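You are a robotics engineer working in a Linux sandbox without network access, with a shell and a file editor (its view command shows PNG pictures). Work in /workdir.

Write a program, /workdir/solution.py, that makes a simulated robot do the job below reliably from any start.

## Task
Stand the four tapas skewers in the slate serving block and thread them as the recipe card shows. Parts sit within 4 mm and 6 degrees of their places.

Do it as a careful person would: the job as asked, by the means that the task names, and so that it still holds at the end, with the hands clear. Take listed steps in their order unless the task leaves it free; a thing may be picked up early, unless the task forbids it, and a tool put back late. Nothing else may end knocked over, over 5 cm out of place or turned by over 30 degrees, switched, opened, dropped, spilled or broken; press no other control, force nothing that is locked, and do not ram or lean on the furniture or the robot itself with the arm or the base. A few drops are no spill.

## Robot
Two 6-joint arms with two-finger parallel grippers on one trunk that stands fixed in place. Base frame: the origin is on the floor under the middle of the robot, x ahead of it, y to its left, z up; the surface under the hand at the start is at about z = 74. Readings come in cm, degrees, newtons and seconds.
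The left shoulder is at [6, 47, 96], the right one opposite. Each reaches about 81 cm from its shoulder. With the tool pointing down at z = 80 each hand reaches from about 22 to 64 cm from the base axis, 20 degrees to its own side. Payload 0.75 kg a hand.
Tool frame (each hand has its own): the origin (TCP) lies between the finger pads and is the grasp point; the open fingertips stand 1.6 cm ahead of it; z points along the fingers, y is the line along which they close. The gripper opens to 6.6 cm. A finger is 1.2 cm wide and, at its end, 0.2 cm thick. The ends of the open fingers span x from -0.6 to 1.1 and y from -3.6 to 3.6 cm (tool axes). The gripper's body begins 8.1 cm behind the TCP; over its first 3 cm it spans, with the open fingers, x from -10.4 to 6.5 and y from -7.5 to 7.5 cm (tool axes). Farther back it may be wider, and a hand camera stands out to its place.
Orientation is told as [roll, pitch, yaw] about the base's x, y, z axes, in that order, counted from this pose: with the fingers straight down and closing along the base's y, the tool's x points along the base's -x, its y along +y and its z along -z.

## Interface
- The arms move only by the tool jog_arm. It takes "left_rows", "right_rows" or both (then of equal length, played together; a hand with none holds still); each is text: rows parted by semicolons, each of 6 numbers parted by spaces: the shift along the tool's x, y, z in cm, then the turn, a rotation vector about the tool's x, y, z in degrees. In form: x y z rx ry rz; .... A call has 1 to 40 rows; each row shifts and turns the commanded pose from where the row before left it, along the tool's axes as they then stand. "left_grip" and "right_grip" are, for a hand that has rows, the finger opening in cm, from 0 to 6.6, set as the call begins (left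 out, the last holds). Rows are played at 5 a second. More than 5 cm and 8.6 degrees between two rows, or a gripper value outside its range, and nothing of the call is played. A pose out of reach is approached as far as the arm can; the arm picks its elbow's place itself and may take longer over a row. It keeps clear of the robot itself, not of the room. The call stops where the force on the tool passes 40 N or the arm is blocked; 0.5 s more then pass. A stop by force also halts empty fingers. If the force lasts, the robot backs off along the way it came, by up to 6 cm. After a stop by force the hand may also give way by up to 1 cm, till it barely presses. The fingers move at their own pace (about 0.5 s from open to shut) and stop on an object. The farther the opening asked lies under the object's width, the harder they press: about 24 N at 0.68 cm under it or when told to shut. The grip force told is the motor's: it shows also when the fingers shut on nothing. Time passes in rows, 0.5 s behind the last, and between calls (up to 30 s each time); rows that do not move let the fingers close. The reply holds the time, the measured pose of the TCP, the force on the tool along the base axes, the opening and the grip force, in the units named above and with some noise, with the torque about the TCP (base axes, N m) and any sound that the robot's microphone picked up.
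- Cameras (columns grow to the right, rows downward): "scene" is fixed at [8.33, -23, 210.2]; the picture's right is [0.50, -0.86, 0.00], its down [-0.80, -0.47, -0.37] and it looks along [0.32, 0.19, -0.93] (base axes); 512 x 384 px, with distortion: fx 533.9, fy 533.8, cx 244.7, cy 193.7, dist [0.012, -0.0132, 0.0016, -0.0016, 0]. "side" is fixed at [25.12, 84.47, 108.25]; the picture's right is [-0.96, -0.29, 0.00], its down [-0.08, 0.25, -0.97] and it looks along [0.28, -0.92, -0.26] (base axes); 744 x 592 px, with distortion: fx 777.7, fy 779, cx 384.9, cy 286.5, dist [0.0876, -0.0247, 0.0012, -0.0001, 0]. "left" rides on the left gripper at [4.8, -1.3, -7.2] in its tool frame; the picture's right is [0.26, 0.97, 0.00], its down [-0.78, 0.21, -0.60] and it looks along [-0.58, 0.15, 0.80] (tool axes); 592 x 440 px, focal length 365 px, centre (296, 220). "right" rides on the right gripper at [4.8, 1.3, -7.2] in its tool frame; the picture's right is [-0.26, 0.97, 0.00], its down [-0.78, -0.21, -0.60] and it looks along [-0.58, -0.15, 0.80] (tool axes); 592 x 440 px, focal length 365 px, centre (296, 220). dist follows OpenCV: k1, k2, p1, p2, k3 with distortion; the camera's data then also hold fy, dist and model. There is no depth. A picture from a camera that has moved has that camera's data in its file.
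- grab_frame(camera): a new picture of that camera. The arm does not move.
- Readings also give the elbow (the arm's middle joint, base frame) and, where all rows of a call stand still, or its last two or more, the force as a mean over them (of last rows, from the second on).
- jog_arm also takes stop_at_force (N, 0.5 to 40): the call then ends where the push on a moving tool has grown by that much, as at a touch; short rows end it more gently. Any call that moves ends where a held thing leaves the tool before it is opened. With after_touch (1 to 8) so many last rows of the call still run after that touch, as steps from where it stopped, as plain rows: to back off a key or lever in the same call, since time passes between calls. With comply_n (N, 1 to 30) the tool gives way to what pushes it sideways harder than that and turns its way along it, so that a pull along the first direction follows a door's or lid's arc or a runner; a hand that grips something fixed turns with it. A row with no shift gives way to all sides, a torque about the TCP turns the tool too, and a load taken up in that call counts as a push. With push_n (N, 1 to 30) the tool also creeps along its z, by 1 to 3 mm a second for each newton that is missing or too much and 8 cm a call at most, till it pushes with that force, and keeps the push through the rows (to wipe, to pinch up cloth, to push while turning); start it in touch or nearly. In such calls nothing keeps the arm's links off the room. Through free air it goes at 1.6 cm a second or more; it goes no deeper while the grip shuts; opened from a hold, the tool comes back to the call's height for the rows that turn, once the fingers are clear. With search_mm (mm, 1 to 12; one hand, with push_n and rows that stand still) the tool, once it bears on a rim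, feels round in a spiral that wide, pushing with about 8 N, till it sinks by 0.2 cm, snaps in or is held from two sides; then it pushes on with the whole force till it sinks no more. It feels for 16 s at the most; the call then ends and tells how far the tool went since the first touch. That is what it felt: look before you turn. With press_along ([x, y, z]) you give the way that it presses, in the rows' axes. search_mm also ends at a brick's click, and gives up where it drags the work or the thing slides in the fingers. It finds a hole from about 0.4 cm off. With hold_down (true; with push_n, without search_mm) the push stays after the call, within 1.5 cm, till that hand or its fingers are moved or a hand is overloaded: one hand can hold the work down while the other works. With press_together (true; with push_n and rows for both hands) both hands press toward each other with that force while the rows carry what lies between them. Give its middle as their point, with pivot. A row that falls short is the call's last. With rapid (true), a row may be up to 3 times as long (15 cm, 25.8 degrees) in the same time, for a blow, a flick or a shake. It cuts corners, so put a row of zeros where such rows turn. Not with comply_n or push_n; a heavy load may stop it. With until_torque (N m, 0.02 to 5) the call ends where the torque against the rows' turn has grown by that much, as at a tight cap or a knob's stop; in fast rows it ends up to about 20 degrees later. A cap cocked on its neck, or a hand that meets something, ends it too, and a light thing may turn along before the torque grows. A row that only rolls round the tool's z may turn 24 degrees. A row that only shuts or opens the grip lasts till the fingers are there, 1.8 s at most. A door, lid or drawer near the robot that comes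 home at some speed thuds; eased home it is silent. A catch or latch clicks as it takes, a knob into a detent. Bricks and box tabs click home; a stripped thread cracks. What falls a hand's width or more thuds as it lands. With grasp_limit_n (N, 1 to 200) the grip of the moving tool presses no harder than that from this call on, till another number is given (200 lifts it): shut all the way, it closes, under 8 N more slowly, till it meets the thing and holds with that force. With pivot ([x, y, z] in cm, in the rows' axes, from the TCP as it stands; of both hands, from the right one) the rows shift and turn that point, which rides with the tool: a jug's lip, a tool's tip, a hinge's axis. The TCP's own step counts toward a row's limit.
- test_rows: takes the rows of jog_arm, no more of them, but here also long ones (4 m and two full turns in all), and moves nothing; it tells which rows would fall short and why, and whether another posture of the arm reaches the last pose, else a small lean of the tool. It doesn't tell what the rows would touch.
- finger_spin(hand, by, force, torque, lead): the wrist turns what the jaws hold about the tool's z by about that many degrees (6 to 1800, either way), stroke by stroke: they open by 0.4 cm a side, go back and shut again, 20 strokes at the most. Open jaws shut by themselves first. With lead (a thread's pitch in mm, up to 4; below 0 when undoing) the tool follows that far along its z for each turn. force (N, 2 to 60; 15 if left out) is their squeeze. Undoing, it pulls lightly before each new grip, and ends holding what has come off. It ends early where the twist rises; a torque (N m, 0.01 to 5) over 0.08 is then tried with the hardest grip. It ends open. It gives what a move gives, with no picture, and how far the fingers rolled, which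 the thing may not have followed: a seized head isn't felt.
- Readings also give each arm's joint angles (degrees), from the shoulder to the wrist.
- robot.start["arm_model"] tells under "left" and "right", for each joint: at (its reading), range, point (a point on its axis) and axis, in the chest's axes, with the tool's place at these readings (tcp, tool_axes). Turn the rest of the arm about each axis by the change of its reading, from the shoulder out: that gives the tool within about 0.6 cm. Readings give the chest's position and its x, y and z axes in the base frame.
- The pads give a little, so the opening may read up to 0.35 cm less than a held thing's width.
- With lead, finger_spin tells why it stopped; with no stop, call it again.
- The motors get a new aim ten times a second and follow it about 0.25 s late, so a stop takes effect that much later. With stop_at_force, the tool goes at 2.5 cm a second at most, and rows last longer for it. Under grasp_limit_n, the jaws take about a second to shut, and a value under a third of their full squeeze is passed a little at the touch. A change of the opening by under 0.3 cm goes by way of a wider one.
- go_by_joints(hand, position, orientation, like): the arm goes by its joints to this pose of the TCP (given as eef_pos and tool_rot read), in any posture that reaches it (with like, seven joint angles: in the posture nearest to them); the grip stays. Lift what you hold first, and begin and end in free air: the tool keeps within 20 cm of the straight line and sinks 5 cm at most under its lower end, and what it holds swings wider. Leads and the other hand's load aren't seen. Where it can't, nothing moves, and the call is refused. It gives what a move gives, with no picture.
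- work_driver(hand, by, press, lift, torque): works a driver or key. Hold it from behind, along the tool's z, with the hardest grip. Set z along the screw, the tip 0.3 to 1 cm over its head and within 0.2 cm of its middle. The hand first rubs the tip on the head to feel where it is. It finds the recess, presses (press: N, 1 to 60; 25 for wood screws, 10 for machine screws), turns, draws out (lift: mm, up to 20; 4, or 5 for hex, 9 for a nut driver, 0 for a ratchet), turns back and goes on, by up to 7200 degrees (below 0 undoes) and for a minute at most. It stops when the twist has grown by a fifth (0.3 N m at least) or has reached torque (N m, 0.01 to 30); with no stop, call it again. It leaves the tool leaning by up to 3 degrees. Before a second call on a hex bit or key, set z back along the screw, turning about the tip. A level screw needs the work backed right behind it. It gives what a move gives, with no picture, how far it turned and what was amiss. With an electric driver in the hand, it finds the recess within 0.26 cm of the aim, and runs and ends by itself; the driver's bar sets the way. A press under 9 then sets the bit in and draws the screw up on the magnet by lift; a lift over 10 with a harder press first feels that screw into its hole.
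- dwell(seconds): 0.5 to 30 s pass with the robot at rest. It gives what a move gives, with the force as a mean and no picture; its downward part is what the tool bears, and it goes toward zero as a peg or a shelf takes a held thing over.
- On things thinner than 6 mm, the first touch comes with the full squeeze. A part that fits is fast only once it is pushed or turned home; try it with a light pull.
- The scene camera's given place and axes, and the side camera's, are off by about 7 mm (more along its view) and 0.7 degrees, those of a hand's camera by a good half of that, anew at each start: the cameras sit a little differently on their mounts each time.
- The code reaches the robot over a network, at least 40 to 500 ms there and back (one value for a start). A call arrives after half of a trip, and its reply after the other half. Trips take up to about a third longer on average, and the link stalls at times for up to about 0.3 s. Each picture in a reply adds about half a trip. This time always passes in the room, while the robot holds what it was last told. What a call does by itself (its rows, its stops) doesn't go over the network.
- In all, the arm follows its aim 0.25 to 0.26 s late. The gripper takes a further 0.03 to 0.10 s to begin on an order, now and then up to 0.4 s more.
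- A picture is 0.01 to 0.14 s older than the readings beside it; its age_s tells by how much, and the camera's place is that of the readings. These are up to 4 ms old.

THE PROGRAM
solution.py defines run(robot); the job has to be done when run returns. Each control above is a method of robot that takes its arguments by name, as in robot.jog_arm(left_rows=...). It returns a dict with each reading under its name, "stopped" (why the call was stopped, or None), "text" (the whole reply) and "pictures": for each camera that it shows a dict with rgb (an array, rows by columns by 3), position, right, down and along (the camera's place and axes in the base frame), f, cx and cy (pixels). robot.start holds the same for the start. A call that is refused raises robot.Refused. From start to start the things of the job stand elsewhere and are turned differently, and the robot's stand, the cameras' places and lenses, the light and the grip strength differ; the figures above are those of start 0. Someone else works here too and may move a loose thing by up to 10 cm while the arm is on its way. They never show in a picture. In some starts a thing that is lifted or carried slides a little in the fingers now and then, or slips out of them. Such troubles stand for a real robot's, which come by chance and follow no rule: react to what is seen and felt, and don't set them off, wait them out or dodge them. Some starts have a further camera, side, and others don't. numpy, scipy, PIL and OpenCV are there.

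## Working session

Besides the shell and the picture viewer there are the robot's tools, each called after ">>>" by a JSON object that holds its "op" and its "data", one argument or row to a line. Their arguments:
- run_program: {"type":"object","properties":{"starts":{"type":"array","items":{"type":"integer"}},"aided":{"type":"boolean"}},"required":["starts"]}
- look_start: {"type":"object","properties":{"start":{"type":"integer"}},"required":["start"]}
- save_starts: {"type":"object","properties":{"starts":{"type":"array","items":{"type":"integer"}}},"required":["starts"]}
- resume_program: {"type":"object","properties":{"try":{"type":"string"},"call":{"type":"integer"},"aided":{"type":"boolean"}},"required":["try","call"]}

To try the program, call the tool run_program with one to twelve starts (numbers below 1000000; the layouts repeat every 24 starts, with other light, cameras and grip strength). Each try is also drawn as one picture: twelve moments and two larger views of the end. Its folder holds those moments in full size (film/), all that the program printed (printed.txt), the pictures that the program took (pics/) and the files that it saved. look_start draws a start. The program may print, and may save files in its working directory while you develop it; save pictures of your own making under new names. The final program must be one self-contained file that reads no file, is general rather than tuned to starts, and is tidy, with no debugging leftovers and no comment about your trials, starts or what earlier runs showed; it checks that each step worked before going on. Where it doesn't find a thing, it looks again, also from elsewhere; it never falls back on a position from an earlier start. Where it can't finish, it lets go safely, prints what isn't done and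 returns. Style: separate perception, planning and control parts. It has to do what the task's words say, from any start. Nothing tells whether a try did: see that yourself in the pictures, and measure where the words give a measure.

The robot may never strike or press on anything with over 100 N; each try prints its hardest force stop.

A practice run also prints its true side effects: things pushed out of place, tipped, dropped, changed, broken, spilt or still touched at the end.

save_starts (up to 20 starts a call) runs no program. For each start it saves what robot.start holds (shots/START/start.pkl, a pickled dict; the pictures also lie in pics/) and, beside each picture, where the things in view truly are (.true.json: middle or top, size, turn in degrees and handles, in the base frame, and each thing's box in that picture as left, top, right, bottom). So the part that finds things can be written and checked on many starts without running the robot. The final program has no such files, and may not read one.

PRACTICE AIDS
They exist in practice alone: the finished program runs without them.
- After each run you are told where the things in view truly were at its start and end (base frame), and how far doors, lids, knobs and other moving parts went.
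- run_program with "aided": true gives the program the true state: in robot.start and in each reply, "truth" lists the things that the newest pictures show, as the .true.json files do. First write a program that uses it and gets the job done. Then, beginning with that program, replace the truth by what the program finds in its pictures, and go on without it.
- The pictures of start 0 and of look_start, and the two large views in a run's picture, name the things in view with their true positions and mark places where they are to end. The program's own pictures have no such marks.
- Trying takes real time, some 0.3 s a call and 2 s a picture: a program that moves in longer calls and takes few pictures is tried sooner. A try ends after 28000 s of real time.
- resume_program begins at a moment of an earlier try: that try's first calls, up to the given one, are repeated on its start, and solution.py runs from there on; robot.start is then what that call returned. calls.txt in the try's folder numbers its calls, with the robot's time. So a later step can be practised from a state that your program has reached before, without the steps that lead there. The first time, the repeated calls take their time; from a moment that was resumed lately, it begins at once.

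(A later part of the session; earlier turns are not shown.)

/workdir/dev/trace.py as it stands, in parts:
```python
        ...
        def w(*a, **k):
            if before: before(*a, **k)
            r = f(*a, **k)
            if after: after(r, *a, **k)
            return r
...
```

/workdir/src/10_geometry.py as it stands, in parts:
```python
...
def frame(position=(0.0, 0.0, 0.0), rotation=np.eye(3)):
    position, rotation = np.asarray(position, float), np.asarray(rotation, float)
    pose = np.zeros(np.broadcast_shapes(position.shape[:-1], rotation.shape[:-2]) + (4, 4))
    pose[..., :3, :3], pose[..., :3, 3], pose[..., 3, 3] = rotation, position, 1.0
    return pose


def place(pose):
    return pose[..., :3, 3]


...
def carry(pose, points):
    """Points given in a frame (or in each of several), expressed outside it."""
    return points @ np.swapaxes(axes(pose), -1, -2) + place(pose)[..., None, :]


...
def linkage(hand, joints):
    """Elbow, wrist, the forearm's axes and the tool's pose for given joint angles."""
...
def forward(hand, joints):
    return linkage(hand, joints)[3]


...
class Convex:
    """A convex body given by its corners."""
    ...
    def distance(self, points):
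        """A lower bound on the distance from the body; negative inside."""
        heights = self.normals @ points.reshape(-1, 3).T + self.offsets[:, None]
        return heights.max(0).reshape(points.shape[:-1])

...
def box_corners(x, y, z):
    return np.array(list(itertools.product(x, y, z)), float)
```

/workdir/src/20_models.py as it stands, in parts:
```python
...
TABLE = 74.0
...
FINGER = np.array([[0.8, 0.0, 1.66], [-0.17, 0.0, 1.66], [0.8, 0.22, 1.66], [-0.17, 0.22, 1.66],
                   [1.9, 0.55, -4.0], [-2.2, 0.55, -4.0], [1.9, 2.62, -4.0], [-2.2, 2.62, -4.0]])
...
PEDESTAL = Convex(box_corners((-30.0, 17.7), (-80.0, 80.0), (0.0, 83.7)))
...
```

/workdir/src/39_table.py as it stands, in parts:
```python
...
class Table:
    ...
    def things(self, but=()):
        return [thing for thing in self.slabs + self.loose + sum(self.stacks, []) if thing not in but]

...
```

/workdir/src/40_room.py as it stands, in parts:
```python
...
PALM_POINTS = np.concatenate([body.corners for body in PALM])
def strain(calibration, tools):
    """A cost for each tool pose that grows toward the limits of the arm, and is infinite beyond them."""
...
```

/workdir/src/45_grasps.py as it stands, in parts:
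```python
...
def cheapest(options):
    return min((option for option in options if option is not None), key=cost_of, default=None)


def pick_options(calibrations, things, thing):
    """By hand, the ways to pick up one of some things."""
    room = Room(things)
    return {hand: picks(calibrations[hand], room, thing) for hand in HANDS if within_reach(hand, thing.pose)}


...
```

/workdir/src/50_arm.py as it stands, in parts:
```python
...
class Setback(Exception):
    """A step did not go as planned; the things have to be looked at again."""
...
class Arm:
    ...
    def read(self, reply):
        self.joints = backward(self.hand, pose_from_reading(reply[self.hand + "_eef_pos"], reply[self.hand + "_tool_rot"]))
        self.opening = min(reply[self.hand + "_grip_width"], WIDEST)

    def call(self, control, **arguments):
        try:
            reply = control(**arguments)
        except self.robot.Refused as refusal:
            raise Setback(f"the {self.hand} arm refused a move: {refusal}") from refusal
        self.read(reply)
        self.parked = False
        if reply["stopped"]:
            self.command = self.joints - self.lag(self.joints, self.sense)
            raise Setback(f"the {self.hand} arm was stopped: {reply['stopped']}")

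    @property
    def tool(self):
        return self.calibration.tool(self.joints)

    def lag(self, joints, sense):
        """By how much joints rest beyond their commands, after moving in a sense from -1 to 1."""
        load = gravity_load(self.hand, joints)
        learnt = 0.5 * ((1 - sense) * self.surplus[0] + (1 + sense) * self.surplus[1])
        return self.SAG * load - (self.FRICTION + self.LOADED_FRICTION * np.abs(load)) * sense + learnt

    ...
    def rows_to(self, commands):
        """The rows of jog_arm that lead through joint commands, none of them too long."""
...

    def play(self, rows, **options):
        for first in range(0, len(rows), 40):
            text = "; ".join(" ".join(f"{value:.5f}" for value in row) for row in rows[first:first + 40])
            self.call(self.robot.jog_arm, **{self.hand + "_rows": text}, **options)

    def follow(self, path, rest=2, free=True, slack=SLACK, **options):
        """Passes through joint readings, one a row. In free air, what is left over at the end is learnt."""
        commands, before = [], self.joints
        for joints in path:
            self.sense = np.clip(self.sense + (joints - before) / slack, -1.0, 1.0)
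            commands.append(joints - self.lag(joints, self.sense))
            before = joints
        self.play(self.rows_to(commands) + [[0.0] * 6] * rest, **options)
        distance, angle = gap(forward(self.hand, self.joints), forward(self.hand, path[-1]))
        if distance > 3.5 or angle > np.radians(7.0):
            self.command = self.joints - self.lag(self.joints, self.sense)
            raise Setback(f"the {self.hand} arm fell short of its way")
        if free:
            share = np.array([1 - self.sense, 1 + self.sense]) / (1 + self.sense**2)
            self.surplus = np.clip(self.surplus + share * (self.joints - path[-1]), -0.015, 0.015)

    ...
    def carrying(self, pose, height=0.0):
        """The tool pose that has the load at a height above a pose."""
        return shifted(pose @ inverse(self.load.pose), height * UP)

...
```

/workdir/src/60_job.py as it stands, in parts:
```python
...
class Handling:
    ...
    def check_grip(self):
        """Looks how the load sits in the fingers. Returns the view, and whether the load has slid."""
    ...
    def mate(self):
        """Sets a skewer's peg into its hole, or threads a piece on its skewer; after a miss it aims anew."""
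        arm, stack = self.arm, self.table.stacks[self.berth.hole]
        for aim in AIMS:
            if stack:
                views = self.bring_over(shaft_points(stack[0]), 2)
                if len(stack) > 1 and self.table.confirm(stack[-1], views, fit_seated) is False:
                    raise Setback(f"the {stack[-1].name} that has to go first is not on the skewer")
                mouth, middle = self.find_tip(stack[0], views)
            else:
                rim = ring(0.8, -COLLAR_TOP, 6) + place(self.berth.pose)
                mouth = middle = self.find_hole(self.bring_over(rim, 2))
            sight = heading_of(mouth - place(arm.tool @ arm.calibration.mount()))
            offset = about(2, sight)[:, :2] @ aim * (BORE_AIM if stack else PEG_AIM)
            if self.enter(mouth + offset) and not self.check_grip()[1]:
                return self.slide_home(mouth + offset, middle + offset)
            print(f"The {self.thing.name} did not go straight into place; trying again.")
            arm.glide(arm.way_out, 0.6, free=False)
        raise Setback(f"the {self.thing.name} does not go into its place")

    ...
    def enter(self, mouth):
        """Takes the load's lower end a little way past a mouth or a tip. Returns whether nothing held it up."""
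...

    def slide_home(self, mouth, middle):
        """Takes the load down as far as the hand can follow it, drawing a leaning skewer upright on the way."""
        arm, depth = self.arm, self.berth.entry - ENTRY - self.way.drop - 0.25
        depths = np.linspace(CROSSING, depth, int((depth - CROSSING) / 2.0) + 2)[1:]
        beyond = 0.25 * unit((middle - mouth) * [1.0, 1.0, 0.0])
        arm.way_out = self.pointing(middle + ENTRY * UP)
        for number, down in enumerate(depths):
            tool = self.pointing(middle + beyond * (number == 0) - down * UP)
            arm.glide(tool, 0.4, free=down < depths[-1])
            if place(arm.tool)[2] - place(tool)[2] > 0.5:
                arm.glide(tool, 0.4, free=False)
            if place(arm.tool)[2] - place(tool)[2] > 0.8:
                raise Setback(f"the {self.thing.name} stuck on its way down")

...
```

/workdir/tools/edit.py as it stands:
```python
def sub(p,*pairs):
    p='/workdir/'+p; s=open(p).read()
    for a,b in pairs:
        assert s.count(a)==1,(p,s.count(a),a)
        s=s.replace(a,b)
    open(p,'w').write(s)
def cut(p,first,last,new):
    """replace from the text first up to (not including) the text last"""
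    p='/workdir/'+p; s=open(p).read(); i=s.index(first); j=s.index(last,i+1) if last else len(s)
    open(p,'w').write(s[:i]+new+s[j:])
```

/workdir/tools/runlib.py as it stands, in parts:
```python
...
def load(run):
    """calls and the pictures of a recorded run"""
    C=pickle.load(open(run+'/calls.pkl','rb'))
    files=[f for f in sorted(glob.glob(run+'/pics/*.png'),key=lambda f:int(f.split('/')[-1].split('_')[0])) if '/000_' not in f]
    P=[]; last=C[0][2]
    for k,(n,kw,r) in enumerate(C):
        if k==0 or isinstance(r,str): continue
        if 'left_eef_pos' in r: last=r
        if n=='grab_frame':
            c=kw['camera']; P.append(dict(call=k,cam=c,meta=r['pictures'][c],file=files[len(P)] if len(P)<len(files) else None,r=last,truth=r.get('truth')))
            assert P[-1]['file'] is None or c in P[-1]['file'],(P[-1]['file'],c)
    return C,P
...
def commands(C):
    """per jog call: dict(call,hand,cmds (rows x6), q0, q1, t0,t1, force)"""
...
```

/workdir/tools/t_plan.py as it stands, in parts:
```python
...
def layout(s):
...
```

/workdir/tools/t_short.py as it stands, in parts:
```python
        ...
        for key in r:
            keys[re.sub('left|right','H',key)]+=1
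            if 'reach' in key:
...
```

```bash
cd /workdir && grep -n "PEDESTAL\|PALM\b\|PALM =" src/*.py | head; sed -n 1,70p src/20_models.py; cat > tools/_t.py <<'EOF'
from runlib import *
bad={('022_start87',532),('022_start91',399),('031_start70023',214),('031_start70023',283),('031_start70023',586)}
rows=[]
for run in sorted(sum([glob.glob('runs/%s_*'%r) for r in ('021','022','027','029','030','031')],[])):
    if not os.path.exists(run+'/calls.pkl'): continue
    C=pickle.load(open(run+'/calls.pkl','rb')); ok={'left':True,'right':True}
    for c in commands(C):
        isbad=(run[5:],c['call']) in bad
        q=c['cmds']
        if isbad:
            n=int([v for kk,v in C[c['call']][2].items() if 'reach' in kk][0].split()[1]); q=q[n-1:n]
        T=forward(c['hand'],q); P=carry(T,PALM_POINTS); F=carry(T,FINGER+[0,c['w']/2,0]); F2=carry(T,(FINGER+[0,c['w']/2,0])*[1,-1,1])
        d=PEDESTAL.distance(P).min(1); df=np.minimum(PEDESTAL.distance(F).min(1),PEDESTAL.distance(F2).min(1)); w=linkage(c['hand'],q)[1]
        i=np.minimum(d,df).argmin()
        rows.append((min(d[i],df[i]),d[i],df[i],isbad,run[5:],c['call'],c['hand'],np.round(place(T[i]),1),np.round(w[i],1),np.round(P[i][PEDESTAL.distance(P[i]).argmin()],1)))
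rows.sort(key=lambda r:r[0])
for n,r in enumerate(rows):
    if n<25 or r[3]: print(n,'%.1f %.1f %.1f'%r[:3],*r[3:])
EOF
./py tools/_t.py
```

```text
src/20_models.py:140:PALM = (Convex(box_corners((-3.0, 3.0), (-7.6, 7.6), (-10.7, -7.8))),
src/20_models.py:146:PEDESTAL = Convex(box_corners((-30.0, 17.7), (-80.0, 80.0), (0.0, 83.7)))
src/20_models.py:162:    return [(LIMB, upper), (LIMB, frame(elbow, fore))] + [(body, tool) for body in PALM] + finger_bodies(tool, opening)
src/40_room.py:14:PALM_POINTS = np.concatenate([body.corners for body in PALM])
src/40_room.py:32:    return np.min([body.distance(folded) for body in FINGER_BODIES] + [body.distance(points) - 0.1 for body in PALM], 0)
src/40_room.py:43:        self.slabs.append((PEDESTAL, np.eye(4)))


# =============================================================================
# Models: the recipe, the things on the table and the gripper
# =============================================================================

TABLE = 74.0
# The card's steps 2 to 5: one layer after another, each from the leftmost hole to the rightmost.
RECIPE = (("skewer", "skewer", "skewer", "skewer"),
          ("chorizo", "gherkin", "chorizo", "gherkin"),
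          ("manchego", "onion", "manchego", "onion"),
          ("olive", "tomato", "olive", "tomato"))
PIECES = ("chorizo", "gherkin", "manchego", "onion", "olive", "tomato")
SLABS = ("card", "block", "rack", "board")
BLOCK_HOLES = (-9.0, -3.0, 3.0, 9.0)
RACK_HOLES = (-6.3, -2.1, 2.1, 6.3)
# Heights on a skewer count from the middle of its collar.
PEG_END, PEG_MIDDLE, COLLAR_TOP, SKEWER_TIP = -3.0, -2.1, 1.0, 9.2
COLLAR_IN_BLOCK, COLLAR_IN_RACK = 4.4, 3.8
BORE, POINT_LENGTH = 0.39, 1.7


def ring(radius, height=0.0, count=32):
    angles = np.arange(count) * 2 * np.pi / count
    return np.stack([radius * np.cos(angles), radius * np.sin(angles), np.full(count, height)], -1)


def square(half, height, rounding):
    """Corners of a square with rounded corners."""
    quarter = ring(rounding, height, 16)[:5] + [half - rounding, half - rounding, 0.0]
    return np.concatenate([quarter @ about(2, k * np.pi / 2).T for k in range(4)])


def turned(profile, count=32):
    return np.concatenate([ring(radius, height, count) for radius, height in profile])


def spread(starts, ends, spacing):
    """Evenly spaced points on line segments, and the segment that each lies on."""
    counts = np.maximum(1, np.round(np.linalg.norm(ends - starts, axis=1) / spacing)).astype(int)
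    owner = np.repeat(np.arange(len(starts)), counts)
    fraction = (np.arange(len(owner)) - np.repeat(np.cumsum(counts) - counts, counts) + 0.5) / counts[owner]
    return starts[owner] + fraction[:, None] * (ends - starts)[owner], owner


def mesh_edges(corners):
    """The edges of a convex body: their two ends and the normals of the faces on either side."""
    hull = ConvexHull(corners)
    face, slot = np.nonzero(hull.neighbors > np.arange(len(hull.simplices))[:, None])
    first, second = hull.equations[face, :3], hull.equations[hull.neighbors[face, slot], :3]
    bent = np.sum(first * second, 1) < 0.9999
    starts, ends = corners[hull.simplices[face, (slot + 1) % 3]], corners[hull.simplices[face, (slot + 2) % 3]]
    return starts[bent], ends[bent], first[bent], second[bent]


class Shape:
    """A kind of thing: its convex parts, and points on the edges that can show in a picture.

    Marks are closed lines on a face (a bore's rim, a brass ring), each with that face's normal.
    """

    def __init__(self, name, parts, marks=(), spacing=0.12, creased=False):
        self.name, self.spacing = name, spacing
        self.parts = [Convex(corners) for corners in parts]
        self.corners = np.concatenate(parts)
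        self.half = np.abs(self.corners).max(0)
        self.extent = np.linalg.norm(self.corners, axis=1).max()
        lines = [mesh_edges(corners) for corners in parts]
        lines += [(loop, np.roll(loop, -1, 0)) + (np.tile(normal, (len(loop), 1)),) * 2 for loop, normal in marks]
        starts, ends, first, second = (np.concatenate(column) for column in zip(*lines))
0 -0.6 -0.6 3.5 False 022_start87 533 right [25.3  0.3 75.3] [24.9 -4.5 94.7] [17.1 -0.4 83. ]
1 -0.6 -0.6 3.0 False 022_start87 534 right [25.3  0.3 75.3] [24.9 -4.5 94.7] [17.1 -0.4 83. ]
2 -0.2 -0.2 3.8 False 031_start70023 335 right [25.9 -0.1 76.3] [24.7  2.4 96.1] [17.3  1.4 83.5]
3 -0.2 -0.2 3.3 False 031_start70023 336 right [25.9 -0.1 76.3] [24.7  2.4 96.1] [17.3  1.4 83.5]
4 -0.2 -0.2 4.6 True 031_start70023 214 right [ 26.  -12.2  77.8] [24.7  1.7 92.1] [17.5 -3.5 83.4]
5 -0.2 -0.2 3.9 False 030_start60039 549 right [ 25.9 -13.3  75.8] [ 24.8 -12.7  95.7] [ 17.5 -11.2  83.1]
6 -0.2 -0.2 3.5 False 030_start60039 550 right [ 25.9 -13.3  75.8] [ 24.8 -12.7  95.7] [ 17.5 -11.2  83.1]
7 -0.1 -0.1 5.0 True 031_start70023 283 right [ 26.5 -12.4  77.8] [24.3  1.5 92. ] [17.6 -3.7 83. ]
8 -0.1 -0.1 3.6 False 030_start60039 780 right [ 25.7 -14.   76.3] [ 24.3 -13.   96.2] [ 17.6 -10.7  83.4]
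9 -0.1 -0.1 5.0 False 031_start70023 284 right [ 26.5 -12.6  77.3] [24.4  1.4 91.4] [17.6 -3.8 82.5]
10 -0.0 -0.0 3.7 False 030_start50607 754 right [ 25.9 -13.8  76.4] [ 24.5 -13.2  96.3] [ 17.7 -10.8  83.6]
11 -0.0 -0.0 2.6 False 022_start91 405 right [25.1  0.7 77.4] [24.7 -6.  96.2] [17.7 -5.4 83.3]
12 -0.0 -0.0 2.6 False 022_start91 407 right [25.2  1.1 76.2] [24.6 -5.6 95. ] [17.7 -5.  82.1]
13 0.0 0.0 3.5 False 022_start91 408 right [25.2  1.3 75.9] [24.7 -5.5 94.7] [17.7 -4.9 81.8]
14 0.0 0.0 3.8 False 031_start60015 609 right [25.5  0.5 75.7] [26.4 -3.9 95.2] [17.7 -1.8 83.6]
15 0.0 0.0 3.3 False 031_start60015 610 right [25.5  0.5 75.7] [26.4 -3.9 95.2] [17.7 -1.8 83.6]
16 0.0 0.0 3.9 False 030_start50607 329 right [26.   0.7 76.3] [25.1  2.  96.2] [17.7  3.1 83.6]
17 0.0 0.0 3.5 False 030_start50607 330 right [26.   0.7 76.3] [25.1  2.  96.2] [17.7  3.1 83.6]
18 0.0 0.0 4.6 False 031_start70023 285 right [ 26.6 -12.6  75.1] [24.4  1.1 89.4] [17.7 -4.  80.4]
19 0.1 0.1 3.8 False 030_start60039 781 right [ 25.9 -13.6  76.3] [ 24.5 -12.8  96.2] [ 17.8 -10.4  83.4]
20 0.1 0.1 4.7 False 031_start70023 286 right [ 26.6 -11.8  78.4] [24.4  1.6 93. ] [17.8 -3.3 83.8]
21 0.1 0.1 4.9 False 030_start50607 145 right [ 26.3 -12.2  77.1] [25.2  0.2 92.7] [17.8 -4.1 83.8]
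22 0.1 0.1 3.7 False 031_start70023 580 right [25.4  0.  75.9] [26.7 -4.3 95.3] [17.8 -2.9 83.7]
23 0.1 0.1 3.2 False 031_start70023 581 right [25.4  0.  75.9] [26.7 -4.3 95.3] [17.8 -2.9 83.7]
24 0.1 0.1 4.0 False 030_start60039 354 right [25.9  0.7 76. ] [25.2  2.  95.9] [17.8  3.5 83.3]
41 0.2 4.8 0.2 True 022_start91 399 right [19.8  2.8 83.7] [ 16.8  -2.2 102.8] [16.1 -3.9 88.5]
98 0.5 0.5 3.5 True 022_start87 532 right [25.4  0.2 76.5] [24.9 -4.5 95.9] [17.1 -0.4 84.2]
223 1.0 5.9 1.0 True 031_start70023 586 left [20.9 -0.3 83.9] [ 20.9   3.  103.6] [19.   6.3 89.6]
```

```bash
cd /workdir && cat runs/02[1-9]_*/printed.txt runs/03*_*/printed.txt | sed 's/stopped in row.*hand)://; s/(the readings.*//' | sort | uniq -c | sort -rn | head -60; grep -l "not seen in its place\|stuck on" runs/02[1-9]_*/printed.txt runs/03*_*/printed.txt; ls -d runs/02[1-9]_* runs/03*_* | wc -l
```

```text
     79 The skewer did not go straight into place; trying again.
     78 Hole 3: done.
     78 Hole 2: done.
     78 Hole 1: done.
     77 Hole 4: done.
     15 The onion did not go straight into place; trying again.
     12 The gherkin did not go straight into place; trying again.
     11 Setback: the chorizo is not where it was.
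     11 Setback: the chorizo has moved.
     10 Setback: the right arm found no free way.
      7 The olive did not go straight into place; trying again.
      6 The chorizo did not go straight into place; trying again.
      4 Setback: the right arm was stopped:  the held thing left the tool; the commanded pose is now the measured one.
      4 Setback: the manchego is not where it was.
      4 Hole 3: NOT DONE, it lacks the chorizo, it lacks the manchego, it lacks the olive.
      3 The manchego did not go straight into place; trying again.
      3 Setback: the tomato is not where it was.
      3 Setback: the skewer is not seen in its place.
      3 Setback: the onion has moved.
      3 Setback: the manchego has moved.
      3 Setback: the gherkin is not where it was.
      3 Setback: a skewer in the block cannot be made out.
      3 Hole 4: NOT DONE, it lacks the skewer, it lacks the gherkin, it lacks the onion, it lacks the tomato.
      2 The tomato did not go straight into place; trying again.
      2 Setback: the tomato has moved.
      2 Setback: the skewer is not where it was.
      2 Setback: the onion is not where it was.
      2 Setback: the olive has moved.
      2 Setback: the gherkin has moved.
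      2 Hole 4: NOT DONE, it lacks the onion, it lacks the tomato.
      2 Hole 2: NOT DONE, it lacks the onion, it lacks the tomato.
      2 Hole 2: NOT DONE, it lacks the gherkin, it lacks the onion, it lacks the tomato.
      2 Hole 1: NOT DONE, it lacks the skewer, it lacks the chorizo, it lacks the manchego, it lacks the olive.
      2 Hole 1: NOT DONE, it lacks the manchego, it lacks the olive.
      1 ution.py", line 2604, in run
      1 Setback: the tomato stuck on its way down.
      1 Setback: the tomato is not seen in its place.
      1 Setback: the skewer stuck on its way down.
      1 Setback: the skewer does not go into its place.
      1 Setback: the right arm was stopped:  the force on the tool passed its limit at 40 N 
      1 Setback: the onion stuck on its way down.
      1 Setback: the onion keeps sliding in the fingers.
      1 Setback: the onion is not seen in its place.
      1 Setback: the olive is not where it was.
      1 Setback: the fingers did not get hold of the skewer.
      1 Hole 4: NOT DONE, it lacks the gherkin, it lacks the onion, it lacks the tomato.
      1 Hole 3: NOT DONE, it lacks the skewer, it lacks the chorizo, it lacks the manchego, it lacks the olive.
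      1 Hole 2: NOT DONE, it lacks the skewer, it lacks the gherkin, it lacks the onion, it lacks the tomato.
      1 Hole 1: NOT DONE, it lacks the chorizo, it lacks the manchego, it lacks the olive.
      1 Giving up: the serving block was not found.
      1 <run_path>.hooks.<locals>.Enough
      1   File "solution.py", line 2665, in w
      1   File "solution.py", line 2650, in check
      1   File "solution.py", line 2499, in work
      1     ~~~~~~~~~~~~~~~~~~~^^
      1     if not self.step():
      1     if len(WP[0].robot.calls) > {31219: 300}.get(START, 5000): raise Enough()
      1     if before: before(*a, **k)
      1     Job(workplace).work()
      1            ~~~~~~~~~^^
runs/022_start87/printed.txt
runs/027_start50809/printed.txt
runs/030_start60039/printed.txt
runs/031_start70009/printed.txt
runs/031_start70023/printed.txt
96
```

```bash
cd /workdir && cat tools/t_plan.py; sed -n 125,162p src/20_models.py; cat src/42_looks.py; cat src/36_close.py
```

```text
from lib import *
def layout(s):
    st=start(s); T=truethings(truth(s)); run=f'/workdir/runs/010_start{s}'
    cal={h:Calibration(h,inverse(pose_from_reading(st[h+'_eef_pos'],st[h+'_tool_rot']))@camera_pose(st['pictures'][h]),View(st['pictures'][h])) for h in HANDS}
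    b=[x for x in T if x.name=='block'][0]; sk=[x for x in T if x.name=='skewer']; sk.sort(key=lambda t:t.pose[0,3]+.1*t.pose[1,3]); d=place(sk[-1].pose)-place(sk[0].pose)
    if b.pose[1,0]>0: b.pose=b.pose@frame(rotation=about(2,np.pi))
    c=np.mean([place(x.pose) for x in sk],0); c[2]=74; rack=Thing('rack',frame(c,about(2,heading_of(d))))
    if os.path.exists(run+'/slabs.pkl'):
        S=[Thing(*x) for x in pickle.load(open(run+'/slabs.pkl','rb'))]; F=[b,rack]+[x for x in S if x.name in('card','board')]; P=[Thing(*x) for x in pickle.load(open(run+'/pieces.pkl','rb'))]
        for x in F: x.pose[2,3]=TABLE
    else:
        v=View(st['pictures']['scene']); v.wood=table_tone([v])
        F=[b,rack,Thing('card',slab_guesses([v],'card',1)[0])]+[Thing('board',p) for p in slab_guesses([v],'board',2)]; P=[x for x in T if x.name in PIECES]
        for p in P: p.pose=p.pose@frame(rotation=about(1,np.radians(p.tilt)))
        F=[f for f in F if f.name!='board' or not any(covered(place(p.pose)[None],[f],('board',),.8)[0] and p.pose[2,3]<75.4 for p in P+[b,rack])]
    for p in P: p.pose=shifted(p.pose,-np.clip(above_ground(carry(p.pose,p.shape.points),F).min(),-.4,.4)*UP)
    t=Table(F); t.unsure=set(); t.loose=sk+P
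    if t.missing()['tomato']:
        x=Thing('tomato',frame()); sp,_=free_spots(t,x); x.pose=frame(sp[np.linalg.norm(sp-[40,-35,74],axis=1).argmin()]+1.2*UP); t.loose.append(x)
    return cal,t
def play(s):
    cal,t=layout(s); t0=time.time(); out=f'{s}:'
    for k in range(30):
        if not t.open_holes(): break
        m=next_move(cal,t)
        if m is None: out+=' STUCK %s %s'%(t.open_holes(),[(x.name,place(x.pose)[:2].round()) for x in t.loose if x.name in [t.next_on(h).name for h in t.open_holes()]]); break
        src='*' if m.thing not in t.loose else ''
        out+=' %s%s%s%s'%(m.thing.name[:2],src,m.hand[0].upper(),'_' if m.berth.hole is None else m.berth.hole)+('(%.0f)'%m.cost if m.cost>7 else '')+('d%.0f'%m.way.drop if m.way.drop>1.5 else '')
        t.take(m.thing); t.put(m.way.pose,m.berth.hole)
    print(out,'t%.0f'%(time.time()-t0),flush=True)
if __name__=='__main__':
    L=[int(x) for x in sys.argv[2:]] or range(24)
    for s in L[int(sys.argv[1])::2]: play(s)
    def bodies(self):
        return [(part, self.pose) for part in self.shape.parts]


# The finger on the tool's +y side, with y counted from its pad at the tip.
FINGER = np.array([[0.8, 0.0, 1.66], [-0.17, 0.0, 1.66], [0.8, 0.22, 1.66], [-0.17, 0.22, 1.66],
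                   [1.9, 0.55, -4.0], [-2.2, 0.55, -4.0], [1.9, 2.62, -4.0], [-2.2, 2.62, -4.0]])
FINGER_ROOT = np.concatenate([box_corners((-2.45, 2.45), (0.8, 2.6), (-8.1, -4.25)),
                              box_corners((-2.1, 2.1), (3.0,), (-8.1, -4.4))])
# Stretches of the finger's outline as its hand's camera sees it, and the way that is outward there.
FINGER_OUTLINE = (((0.603, -0.002, 1.658), (0.023, -0.006, 1.652), (0.0, -1.0, 1.0), 8),
                  ((-0.252, 0.014, 1.424), (-1.992, 0.495, -3.435), (0.0, -1.0, 0.0), 30),
                  ((0.845, 0.315, 1.427), (1.371, 1.407, -1.136), (1.0, 0.0, 0.3), 24))
FINGER_BODIES = (Convex(FINGER), Convex(FINGER_ROOT))
# The fingers' rail, the hand camera, the bracket opposite it and the wrist.
PALM = (Convex(box_corners((-3.0, 3.0), (-7.6, 7.6), (-10.7, -7.8))),
        Convex([(x, y, z) for x, z in ((3.0, -8.5), (5.4, -6.8), (6.5, -8.1), (5.2, -9.2)) for y in (-2.4, 2.4)]),
        Convex(np.concatenate([box_corners((-10.5, -3.0), (-2.8, 2.8), (-13.5, -9.3)),
                               box_corners((-12.2,), (-2.8, 2.8), (-13.5, -11.0))])),
        Convex(box_corners((-4.5, 4.5), (-5.0, 5.0), (-23.0, -10.0))))
LIMB = Convex(box_corners((-4.0, 34.0), (-5.0, 5.0), (-5.0, 5.0)))
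PEDESTAL = Convex(box_corners((-30.0, 17.7), (-80.0, 80.0), (0.0, 83.7)))
WIDEST = 6.6


def finger_frames(opening):
    """Where each finger is in the tool's frame; the second is the first one's mirror image."""
    return [frame((0.0, side * opening / 2, 0.0), np.diag([1.0, side, 1.0])) for side in (1.0, -1.0)]


def finger_bodies(tool, opening):
    return [(body, tool @ finger) for finger in finger_frames(opening) for body in FINGER_BODIES]


def arm_bodies(hand, joints, opening):
    elbow, _, fore, tool = linkage(hand, joints)
    upper = frame(SHOULDER[hand], turn_between(fore[:, 0], unit(elbow - SHOULDER[hand])) @ fore)
    return [(LIMB, upper), (LIMB, frame(elbow, fore))] + [(body, tool) for body in PALM] + finger_bodies(tool, opening)


# =============================================================================
# Planning: where to look from
# =============================================================================

def lookouts(calibration, room, random):
    """Random tool poses high over the table from which the hand's camera looks down."""
    side = np.sign(SHOULDER[calibration.hand][1])
    joints = np.radians(random.uniform([-35, -25, -55, -45, 45, -160], [70, 55, 45, 45, 115, 160], (9000, 6)))
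    tools = calibration.tool(joints * [-side, 1, 1, 1, 1, 1])
    x, y, z = place(tools).T
    tools = tools[(x > 24.0) & (x < 72.0) & (side * y > -14.0) & (side * y < 62.0) & (z > 93.0) & (z < 108.0)
                  & ((tools @ calibration.mount())[:, 2, 2] < -0.62) & (tools[:, 2, 2] < -0.6)]
    tools = tools[np.isfinite(strain(calibration, tools))]
    return tools[room.clearance(calibration.hand, shifted(tools, -2.0 * UP), WIDEST) >= AMPLE]


def prospects(calibration, tools, points, opening=WIDEST, load=None):
    """For each tool pose and point, how well the camera would see it: 0 if not at all, else its pixels to the cm."""
    lens, mount = calibration.lens, calibration.mount()
    local = carry(inverse(tools @ mount), points)
    seen = lens.within(lens.pixels(local), 15.0)
    for body, pose in finger_bodies(np.eye(4), opening) + (load.bodies() if load else []):
        camera = inverse(pose) @ mount
        seen[seen] = ~body.cuts(place(camera), carry(camera, local[seen]), 0.2)
    return seen * lens.focal[0] / np.linalg.norm(local, axis=-1)


def in_order(calibration, tools, start):
    """Tool poses ordered so that each is near the one before."""
    joints, left, ordered = [calibration.joints_for(tool) for tool in tools], list(range(len(tools))), []
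    while left:
        ordered.append(min(left, key=lambda index: np.abs((joints[index] - start) * [2, 2, 2, 1, 1, 1]).max()))
        start = joints[ordered[-1]]
        left.remove(ordered[-1])
    return [tools[index] for index in ordered]


def calibration_poses(calibration, room, block, random, count=8):
    """Tool poses that show the block from postures as unlike each other as can be."""
    tools = lookouts(calibration, room, random)
    seen = prospects(calibration, tools, carry(block.pose, block.shape.skin[::6]))
    merit = np.mean(np.minimum(seen, 11.0), 1)
    tools = tools[merit >= min(0.8 * merit.max(), np.sort(merit)[-5 * count])]
    joints = calibration.joints_for(tools) * [2.0, 2.0, 1.5, 1.5, 1.5, 0.8]
    chosen = [int(np.argmin(np.linalg.norm(joints - joints.mean(0), axis=1)))]
    while len(chosen) < count:
        chosen.append(int(np.linalg.norm(joints[:, None] - joints[chosen], axis=2).min(1).argmax()))
    return list(tools[chosen])


def worth(calibration, tools, points):
    """From 0 to 1 for each tool pose and point: whether the camera would see it steeply and from near."""
    steep = unit(place(tools @ calibration.mount())[:, None] - points)[..., 2]
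    return np.clip(prospects(calibration, tools, points) / 4.0 - 1.5, 0.0, 1.0) * np.clip(4.0 * steep - 2.0, 0.0, 1.0)


def covering_poses(calibrations, room, points, wanted, random):
    """For each hand, tool poses that between them show each point as often as is wanted."""
    options = {hand: lookouts(calibrations[hand], room, random) for hand in HANDS}
    worths = np.concatenate([worth(calibrations[hand], options[hand], points) for hand in HANDS])
    eyes = np.concatenate([place(options[hand] @ calibrations[hand].mount()) for hand in HANDS])
    options, chosen = [(hand, tool) for hand in HANDS for tool in options[hand]], {hand: [] for hand in HANDS}
    while True:
        gains = np.minimum(worths, wanted).sum(1)
        best = gains.argmax()
        if gains[best] < max(0.3, 0.025 * len(points)):
            return chosen
        chosen[options[best][0]].append(options[best][1])
        wanted = np.maximum(wanted - worths[best], 0.0)
        worths[np.linalg.norm(eyes - eyes[best], axis=1) < 8.0] = 0.0


def vantage(calibration, room, tool, points, opening, load, apart_from, random):
    """A free tool pose near another that shows some points well, and from other sides than some eyes do."""
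    offsets = random.uniform([-6.0, -6.0, 0.0], [6.0, 6.0, 7.0], (500, 3)) - 3.0 * tool[:3, 2] * [1.0, 1.0, 0.0]
    turns = random.normal(0.0, 0.16, (500, 3))
    tools = frame(place(tool) + offsets, turn(turns) @ axes(tool))
    merit = (np.minimum(prospects(calibration, tools, points, opening, load), 22.0).mean(1) / 4.0
             - 0.3 * strain(calibration, tools) - 0.08 * np.linalg.norm(offsets, axis=1) - np.linalg.norm(turns, axis=1))
    sights = unit(place(tools @ calibration.mount()) - points.mean(0))
    if len(apart_from):
        parallax = np.linalg.norm(sights[:, None] - unit(np.array(apart_from) - points.mean(0)), axis=2).min(1)
        merit += 6.0 * np.minimum(parallax, 0.45)
    best = np.argsort(-merit)[:min(80, np.isfinite(merit).sum())]
    if len(best):
        best = best[room.clearance(calibration.hand, tools[best], opening, load) > 1.6]
    return tools[best[0]] if len(best) else None


def spots_around(spot, radius):
    spots = GRID[::5, ::5][on_worktop(GRID[::5, ::5])] + (TABLE + 1.0) * UP
    return spots[np.linalg.norm((spots - spot)[:, :2], axis=1) < radius]


# =============================================================================
# Perception: things in the hand and right before it
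# =============================================================================

def is_lying(thing):
    return tilt_of(thing.pose) > np.radians(15)


def own_heading(thing):
    """The heading that tells how a thing is turned; round things that stand have none to tell."""
    if is_lying(thing):
        return heading_of(thing.pose[:3, 2])
    return heading_of(thing.pose[:3, 0]) if thing.name == "manchego" else 0.0


def off_square(angle):
    """An angle less the nearest multiple of a quarter turn."""
    return (angle + np.pi / 4) % (np.pi / 2) - np.pi / 4


def pressed_side(load):
    """The direction, in a load's own frame, along which the pads press it."""
    across = load.pose[1, :3]
    if load.name == "manchego" or abs(across[2]) > 0.8:
        return np.sign(across) * (np.abs(across) == np.abs(across).max())
    return unit(across * [1.0, 1.0, 0.0])


def pressed_width(load):
    return np.ptp(load.shape.parts[0].corners @ pressed_side(load))


def fit_held(load, view):
    """The find of a load, which is posed in the tool's frame and may have slid or turned between the pads."""
    centre = place(load.pose) * [1.0, 0.0, 1.0]
    squared = turn_between(axes(load.pose) @ pressed_side(load), [0.0, 1.0, 0.0]) @ axes(load.pose)
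    swung = about(1, np.radians([8, -8, 18, -18, 32, -32, 50, -50, 70, -70, 90])) @ squared
    spread, best = np.array([*np.radians([3.0, 6.0, 3.0]), 0.25, 0.06, 0.25]), None
    for rotation, search in itertools.product([squared, axes(load.pose), *swung], (0.3, 1.0)):
        guess = Thing(load.name, view.tool @ frame(centre, rotation))
        found = fit(guess, [view], spread, search, slack=0.0, pivot=view.tool @ frame(centre))
        best = found if best is None or found.edges > best.edges + 0.04 else best
        if best.edges > CERTAIN:
            break
    # One picture tells little of distance, so a load that has not moved across the line of sight keeps most of it.
    pose = inverse(view.tool) @ best.pose
    sight, shift = unit(centre - place(inverse(view.tool) @ view.pose)), place(pose) - centre
    if np.linalg.norm(np.cross(sight, shift)) < 0.2:
        pose = shifted(pose, -0.65 * (shift @ sight) * sight)
    return Find(best.edges, Thing(load.name, pose))


def along_axis(thing, height):
    """The point at a height on a thing's own axis."""
    return place(thing.pose) + height * thing.pose[:3, 2]


def fit_standing(skewer, views, bodies, slack=0.03):
    """The fit of a skewer that stands in a hole, upright or leaning as far as the hole lets it."""
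    foot, best = frame(along_axis(skewer, PEG_MIDDLE)), None
    leans = np.radians(np.concatenate([np.zeros((1, 3)), ring(4.5, count=8), ring(8.0, count=12)]))
    for pose in [skewer.pose, *(foot @ frame(rotation=turn(leans)) @ frame(-PEG_MIDDLE * UP))]:
        found = fit(Thing("skewer", pose), views, leeway(2.0, 0.0, 0.2, 0.12), 0.35, bodies, slack, foot, (0.12, 0.1, 0.07))
        best = found if best is None or found.edges > best.edges + 0.02 else best
        if best.edges > CERTAIN:
            break
    return best


def fit_seated(thing, views, bodies):
    """The find of a thing that should sit in a hole or on a skewer, a cube at whichever turn."""
    if thing.name == "skewer":
        best = fit_standing(thing, views, bodies)
    else:
        turns = np.radians(np.arange(0.0, 90.0, 15.0 if thing.name == "manchego" else 90.0))
        spread = leeway(2.5, 8.0 * (thing.name == "manchego"), 0.35, 0.12)
        best = max((fit(Thing(thing.name, thing.pose @ frame(rotation=about(2, angle))), views, spread, search, bodies)
                    for angle in turns for search in (0.3, 0.8)), key=lambda found: found.edges)
    return Find(best.edges * min(1.0, 0.5 + best.colour / 0.2), Thing(thing.name, best.pose))
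```

```bash
cd /workdir && (timeout 550 ./py tools/t_plan.py 0 > /tmp/plan_old0.txt & timeout 550 ./py tools/t_plan.py 1 > /tmp/plan_old1.txt; wait); cat /tmp/plan_old?.txt | sort -n
```

```text
0: skR1(12) skR2 skR3 skL0(10) ghR1(10) chR2 ghR3 chL0 onR3 maL2(8) onL1 maL0 toR1(8) toR3 olL2 olL0 t18
1: skR0(9) skR1 skR2 skR3 chR0(13)d4 chL2(12) ghR1 ghR3 maL_(20) maR0(12)d2 onR1 maL_(11) maR2 onR3 olL2(11) olL_(16) olR0(8) toR1 toR3 t28
2: skR0 skL3(7) skL2 skL1 ghR_(9) ghL3(10)d2 chL2 ghR_(13) ghL1 chL0 onR1(10) onR_(15) onL3(7) maL2(8) maL0 toR1(11) toR_(15) toL3 olL2 olL0 t20
3: skR0 skR1 skR2 skR3 ghR1 ghR3 chL2 chL0 onR3 maL2 onL1 maL0 toR1 toR3 olL2 olL0 t36
4: skR1(7) skR2 skR3 skL0 chL2 ghR3 ghL1 chL0 onR1 maL2 onR3 maL0 toR1 olL2 toR3 olL0 t19
5: maR_(21) skR0(10) skR1 skR2 skR3 ghR1 chR2 ghR3 chL0 maR2 onR3 onL1 maL0 toR1 olL2 toR3 olL0 t30
6: skR3 skR2 skR1 skR0 ghR3 chL2 chL0 ghR1 onR3 maL2 maL0 onR1 toL3 olL2 olL0 toR1 t45
7: skR0 skR1 skR2 skR3 ghR1 chL0 chR2 ghR3 maL2 onR1 maL0 onR3 olL2 toR1 olL0 toR3 t33
8: skR0 skR1 skR2 skR3 chL0 ghR1 chR2 ghR3 maL_(10) maL0 maL_(15) maR2 onR1 onR3 olL2 olL0 toR1 toR3 t35
9: skR3 skR2(10) skR1 skR0 ghR3 ghR1 chR0 chL2 onR3 onR1 maR0 maL2 toR3 toR1 olL2 olL0 t40
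10: skR0 skR1 skR2 skR3 chL0 ghR1 chR2 ghR3 maL_(9) maL0 onR1 maL_(19) maR2 onR3 olL0 toR1 olL2 toR3 t35
11: skR0 skR1 skR2 skR3 chL0 ghR1 chR2(9) ghR3 maL0 onR1 maR2 onR3 olL0 toR1 olR2(7) toR3 t35
12: skR1 skR_(19) skL0 skR2 skR3 ghR1(9) chL0 chL2 ghR3 onR1 maL0 maL2 onR3 olL0 olL2 toL1 toR3 t21
13: onL_(13) skR0(7) skR1 skR2 skR3 ghR1 chL2 chL0 ghR3 onL1 maL2 maL0 onR3 toR1 olL2 olL0 toR3 t32
14: skR0 skR1 skR2 skR3 chL0 ghR1 chR2 ghR3 maL0 onR1 maR2 onR3 olL2(10) olL0 toR1 toR3 t31
15: skL3(22) skR_(19) skL2 skR_(19) skL1 skR_(19) skL0 ghR3(19)d2 ghR_(10) ghL1 chL2(7) chL0 onR_(19) onL3(12) onR1(11) maL2 maL0 toR_(18) toL3(11) toR_(8) toL1 olL2 olL0 t52
16: skR0 skR1 skR2 skR3 chR0 ghR1 chR2 ghR3 maL_(8) maR0 onR1 maL_(21) maR2 onR3 olL0 toR1 olR2 toR3 t43
17: skR3 skR2 skR1 skR0 ghR3 ghR1 chL2 chL0 onR3 onR1 maL2 maL0 toR3 toR1 olL2 olL0 t54
18: skR3 skR2 skR1 skR0 chL2(8) chL0 ghR3 ghR1 maL0 onR3 maR2 onR1 olL0 toR3 olR2 toR1 t27
19: onL_(16) skR1 skR2 skR3 skL0 chL2 ghL1 ghR3 chL0 onL1 maL2 onR3 maL0 olL2 toL1 toR3 olL0 t29
20: skR0 skR1 skR2 skR3 chL0 ghR1 chL2 ghR3 maL0 onR1 maL2 onR3 olL0 toR1 olR2 toR3 t22
21: skR3 skR2 skR1 skR0 ghR3 chL2 ghR1 chL0 onR3 maL2 onR1 maL0 toR3 olL2 toR1 olL0 t33
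22: skR3 skR2 skR1 skR0 ghR1(7) ghL3 chL2 chL0 onR1 onL3 maL2 maL0 toR3 toR1 olL2 olL0 t36
23: skR1 skR2 skR3 skL0(10) chL2 ghR3 ghL1 chL0 onR1 maL2 onR3 maL0 toR1(10) olL2 toR3 olL0 t34
```

```bash
cd /workdir && cat > tools/_e.py <<'EOF'
from edit import *
sub('src/20_models.py',
("PEDESTAL = Convex(box_corners((-30.0, 17.7), (-80.0, 80.0), (0.0, 83.7)))",
 "# The robot's own stand, with the margin that the robot keeps from it.\nPEDESTAL = Convex(box_corners((-30.0, 19.3), (-80.0, 80.0), (0.0, 85.3)))"))
sub('src/50_arm.py',
('''    def call(self, control, **arguments):
        try:
            reply = control(**arguments)
        except self.robot.Refused as refusal:
            raise Setback(f"the {self.hand} arm refused a move: {refusal}") from refusal
        self.read(reply)
        self.parked = False
        if reply["stopped"]:
            self.command = self.joints - self.lag(self.joints, self.sense)
            raise Setback(f"the {self.hand} arm was stopped: {reply['stopped']}")
''','''    def call(self, control, **arguments):
        """Has the robot make a move. Returns whether it played all of it."""
        try:
            reply = control(**arguments)
        except self.robot.Refused as refusal:
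            raise Setback(f"the {self.hand} arm refused a move: {refusal}") from refusal
        self.read(reply)
        self.parked = False
        cut_short = reply["stopped"] or "out of reach" in reply["text"]
        if cut_short:
            self.command = self.joints - self.lag(self.joints, self.sense)
        if reply["stopped"]:
            raise Setback(f"the {self.hand} arm was stopped: {reply['stopped']}")
        return not cut_short
'''),
('''    def play(self, rows, **options):
        for first in range(0, len(rows), 40):
            text = "; ".join(" ".join(f"{value:.5f}" for value in row) for row in rows[first:first + 40])
            self.call(self.robot.jog_arm, **{self.hand + "_rows": text}, **options)
''','''    def play(self, rows, **options):
        """Plays rows of jog_arm. Returns whether the arm could reach them all."""
        lines = [" ".join(f"{value:.5f}" for value in row) for row in rows]
        return all(self.call(self.robot.jog_arm, **{self.hand + "_rows": "; ".join(lines[first:first + 40])}, **options)
                   for first in range(0, len(lines), 40))
'''),
('''        self.play(self.rows_to(commands) + [[0.0] * 6] * rest, **options)
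''','''        reached = self.play(self.rows_to(commands) + [[0.0] * 6] * rest, **options)
'''),
('''        if free:
            share''','''        if free and reached:
            share'''))
sub('src/60_job.py',
('''            if self.enter(mouth + offset) and not self.check_grip()[1]:
''','''            if self.enter(mouth + offset) and self.still_straight():
'''),
('''    def slide_home(self, mouth, middle):
''','''    def still_straight(self):
        """Whether the load has kept its seat in the fingers. A slight turn is made up for if the arm's reach allows."""
        arm, before = self.arm, self.arm.load
        if self.check_grip()[1]:
            return False
        if np.isinf(strain(arm.calibration, arm.carrying(self.way.pose, self.way.drop))):
            arm.load = before
        return True

    def slide_home(self, mouth, middle):
'''))
EOF
python3 tools/_e.py && (timeout 560 ./py tools/t_plan.py 0 > /tmp/plan_new0.txt & timeout 560 ./py tools/t_plan.py 1 > /tmp/plan_new1.txt; wait); diff <(cat /tmp/plan_old?.txt | sort -n | sed 's/ t[0-9]*$//') <(cat /tmp/plan_new?.txt | sort -n| sed 's/ t[0-9]*$//'); cat /tmp/plan_new?.txt | wc -l
```

```text
3c3
< 2: skR0 skL3(7) skL2 skL1 ghR_(9) ghL3(10)d2 chL2 ghR_(13) ghL1 chL0 onR1(10) onR_(15) onL3(7) maL2(8) maL0 toR1(11) toR_(15) toL3 olL2 olL0
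---
> 2: skR0 skL3(7) skL2 skL1 ghR_(10) ghL3(10)d2 chL2 ghR_(13) ghL1 chL0 onR1(10) onR_(15) onL3(7) maL2(8) maL0 toR1(11) toR_(15) toL3 olL2 olL0
9c9
< 8: skR0 skR1 skR2 skR3 chL0 ghR1 chR2 ghR3 maL_(10) maL0 maL_(15) maR2 onR1 onR3 olL2 olL0 toR1 toR3
---
> 8: skR0 skR1 skR2 skR3 chL0 ghR1 chR2 ghR3 maL_(12) maL0 maL_(18) maR2 onR1 onR3 olL2 olL0 toR1 toR3
11c11
< 10: skR0 skR1 skR2 skR3 chL0 ghR1 chR2 ghR3 maL_(9) maL0 onR1 maL_(19) maR2 onR3 olL0 toR1 olL2 toR3
---
> 10: skR0 skR1 skR2 skR3 chL0 ghR1 chR2 ghR3 maL_(10) maL0 onR1 maL_(20) maR2 onR3 olL0 toR1 olL2 toR3
16,17c16,17
< 15: skL3(22) skR_(19) skL2 skR_(19) skL1 skR_(19) skL0 ghR3(19)d2 ghR_(10) ghL1 chL2(7) chL0 onR_(19) onL3(12) onR1(11) maL2 maL0 toR_(18) toL3(11) toR_(8) toL1 olL2 olL0
< 16: skR0 skR1 skR2 skR3 chR0 ghR1 chR2 ghR3 maL_(8) maR0 onR1 maL_(21) maR2 onR3 olL0 toR1 olR2 toR3
---
> 15: skL3(22) skR_(20) skL2 skR_(20) skL1 skR_(19) skL0 ghR3(19)d2 ghR_(11) ghL1 chL2(7) chL0 onR_(19) onL3(12) onR1(11) maL2 maL0 toR_(18) toL3(11) toR_(9) toL1 olL2 olL0
> 16: skR0 skR1 skR2 skR3 chR0 ghR1 chR2 ghR3 maL_(9) maR0 onR1 maL_(21) maR2 onR3 olL0 toR1 olR2 toR3
24
```

```bash
cd /workdir && grep -n "out of reach\|still_straight\|PEDESTAL =" src/*.py && cat > tools/_t.py <<'EOF'
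from runlib import *
import re, collections
n=collections.Counter(); keys=collections.Counter()
for run in sorted(sum([glob.glob('runs/%s_*'%r) for r in ('022','027','030','031')],[])):
    if not os.path.exists(run+'/calls.pkl'): continue
    for name,kw,r in pickle.load(open(run+'/calls.pkl','rb')):
        if isinstance(r,str) or name in('start','grab_frame'): continue
        n[name,'text' in r,'out of reach' in r.get('text',''),any('reach' in k for k in r)]+=1
        for k in r: keys[re.sub('left|right','H',k)]+=1
print(n); print(keys)
EOF
./py tools/_t.py
```

```text
src/10_geometry.py:157:    """Joint angles (elbow up) for a tool pose; the arm is stretched where it is out of reach."""
src/20_models.py:147:PEDESTAL = Convex(box_corners((-30.0, 19.3), (-80.0, 80.0), (0.0, 85.3)))
src/50_arm.py:48:        cut_short = reply["stopped"] or "out of reach" in reply["text"]
src/60_job.py:276:            if self.enter(mouth + offset) and self.still_straight():
src/60_job.py:316:    def still_straight(self):
Counter({('jog_arm', True, False, False): 21408, ('go_by_joints', True, False, False): 314, ('jog_arm', True, True, True): 8})
Counter({'H_eef_pos': 43460, 'H_tool_rot': 43460, 'H_force': 43460, 'H_wrist_torque': 43460, 'H_grip_width': 43460, 'H_grip_force': 43460, 'H_joint angles': 43460, 'H_elbow': 43460, 'H_mean force': 42352, 'stopped': 21730, 'text': 21730, 'clock': 21730, 'chest position': 21730, 'chest axes': 21730, 'pictures': 21730, "H joints allow a turn about the tool's z of": 21416, 'stops so far': 468, 'H hand out of reach, approached as far as the arm can': 8, 'stopped in row 4 (H hand)': 2, 'heard': 1, 'stopped in row 12 (H hand)': 1})
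```

```bash
cd /workdir && cat tools/t_moved.py; cat > tools/_t.py <<'EOF'
from t_plan import *
cal,t=layout(6)
for name in ('chorizo','manchego','tomato'):
  for x in (19.5,20.5,22,24):
    out=[]
    for y in (-30,-10,0,10,30):
        p=[q for q in t.loose if q.name==name][0]; old=p.pose
        p.pose=frame((x,y,TABLE+p.shape.half[2])); o=pick_options(cal,t.things(),p); c=cheapest(sum(o.values(),[])); out.append(round(float(c.cost),1) if c else None); p.pose=old
    print(name,x,out,flush=True)
EOF
./py tools/_t.py; grep -n "def on_worktop" -A6 src/*.py
```

```text
from runlib import *
import sys
part=int(sys.argv[1]); N=int(sys.argv[2]); out=[]
for k,d in enumerate(sorted(glob.glob('/workdir/runs/02[12]_start*'))):
    if k%2!=part: continue
    rng=np.random.default_rng(k); R=Replay(d.split('/')[-1]); t=R.table(0); n=bad=0
    for piece in [p for p in t.loose if p.name in PIECES]:
        later=t.foreseen(layer_of(piece),but=piece); others=later.things(); skin=np.concatenate([carry(o.pose,o.shape.skin) for o in others if o.name!='board'])
        skin=skin[skin[:,2]<80]; tree=KDTree(skin[:,:2])
        for _ in range(N):
            a=rng.uniform(0,2*np.pi); spot=place(piece.pose)+rng.uniform(5,10)*np.array([np.cos(a),np.sin(a),0]); half=piece.shape.half
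            if not on_worktop(spot,2.0) or covered(spot[None],others,('block','rack','card'),half[0]+0.5)[0] or tree.query(spot[:2])[0]<half[0]+0.8: continue
            if covered(spot[None],others,('board',),half[0])[0]!=covered(spot[None],others,('board',),-half[0])[0]: continue
            spot[2]=support(spot[None],t.slabs)[0]+half[2]; q=Thing(piece.name,frame(spot,about(2,rng.uniform(0,1.57))))
            opt=pick_options(R.cal,others+[q],q); ok=any(opt.values()); n+=1
            if not ok:
                bad+=1; free=any(pick_options(R.cal,[t.card,q],q).values()); noskew=any(pick_options(R.cal,t.slabs+[q],q).values())
                out.append((d.split('/')[-1],piece.name,q.pose,place(piece.pose),free,noskew))
                print('  ',piece.name,place(piece.pose)[:2].round(),'->',spot[:2].round(1),'reach %.1f'%min(np.linalg.norm((spot-SHOULDER[h])[:2]) for h in HANDS),'alone',free,'slabs only',noskew,flush=True)
    print(d.split('/')[-1],n,bad,flush=True)
pickle.dump(out,open('/workdir/view/moved%d.pkl'%part,'wb'))
chorizo 19.5 [None, None, None, None, None]
chorizo 20.5 [1.4, 1.7, 1.7, 1.6, 1.4]
chorizo 22 [1.0, 1.2, 1.3, 1.2, 1.0]
chorizo 24 [0.7, 0.9, 1.2, 0.8, 0.7]
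manchego 19.5 [None, None, None, None, None]
manchego 20.5 [1.5, 1.7, 1.8, 1.7, 1.5]
manchego 22 [1.1, 1.2, 1.3, 1.2, 1.1]
manchego 24 [0.8, 0.9, 1.3, 0.9, 0.8]
tomato 19.5 [None, None, None, None, None]
tomato 20.5 [1.4, 1.6, 1.8, 1.6, 1.4]
tomato 22 [1.1, 1.2, 1.2, 1.2, 1.1]
tomato 24 [0.8, 0.8, 1.1, 0.8, 0.8]
src/38_finding.py:12:def on_worktop(spots, margin=0.0):
src/38_finding.py-13-    return np.all(np.abs(spots[..., :2] - [49.6, -6.0]) < np.subtract([32.4, 66.0], margin), -1)
src/38_finding.py-14-
src/38_finding.py-15-
src/38_finding.py-16-def mosaic(views, heights, measure, bodies=()):
src/38_finding.py-17-    """Maps of the table at given heights: the mean of some measures over the views that show a cell."""
src/38_finding.py-18-    points = (GRID + np.multiply.outer(heights, UP)).reshape(-1, 3)
```

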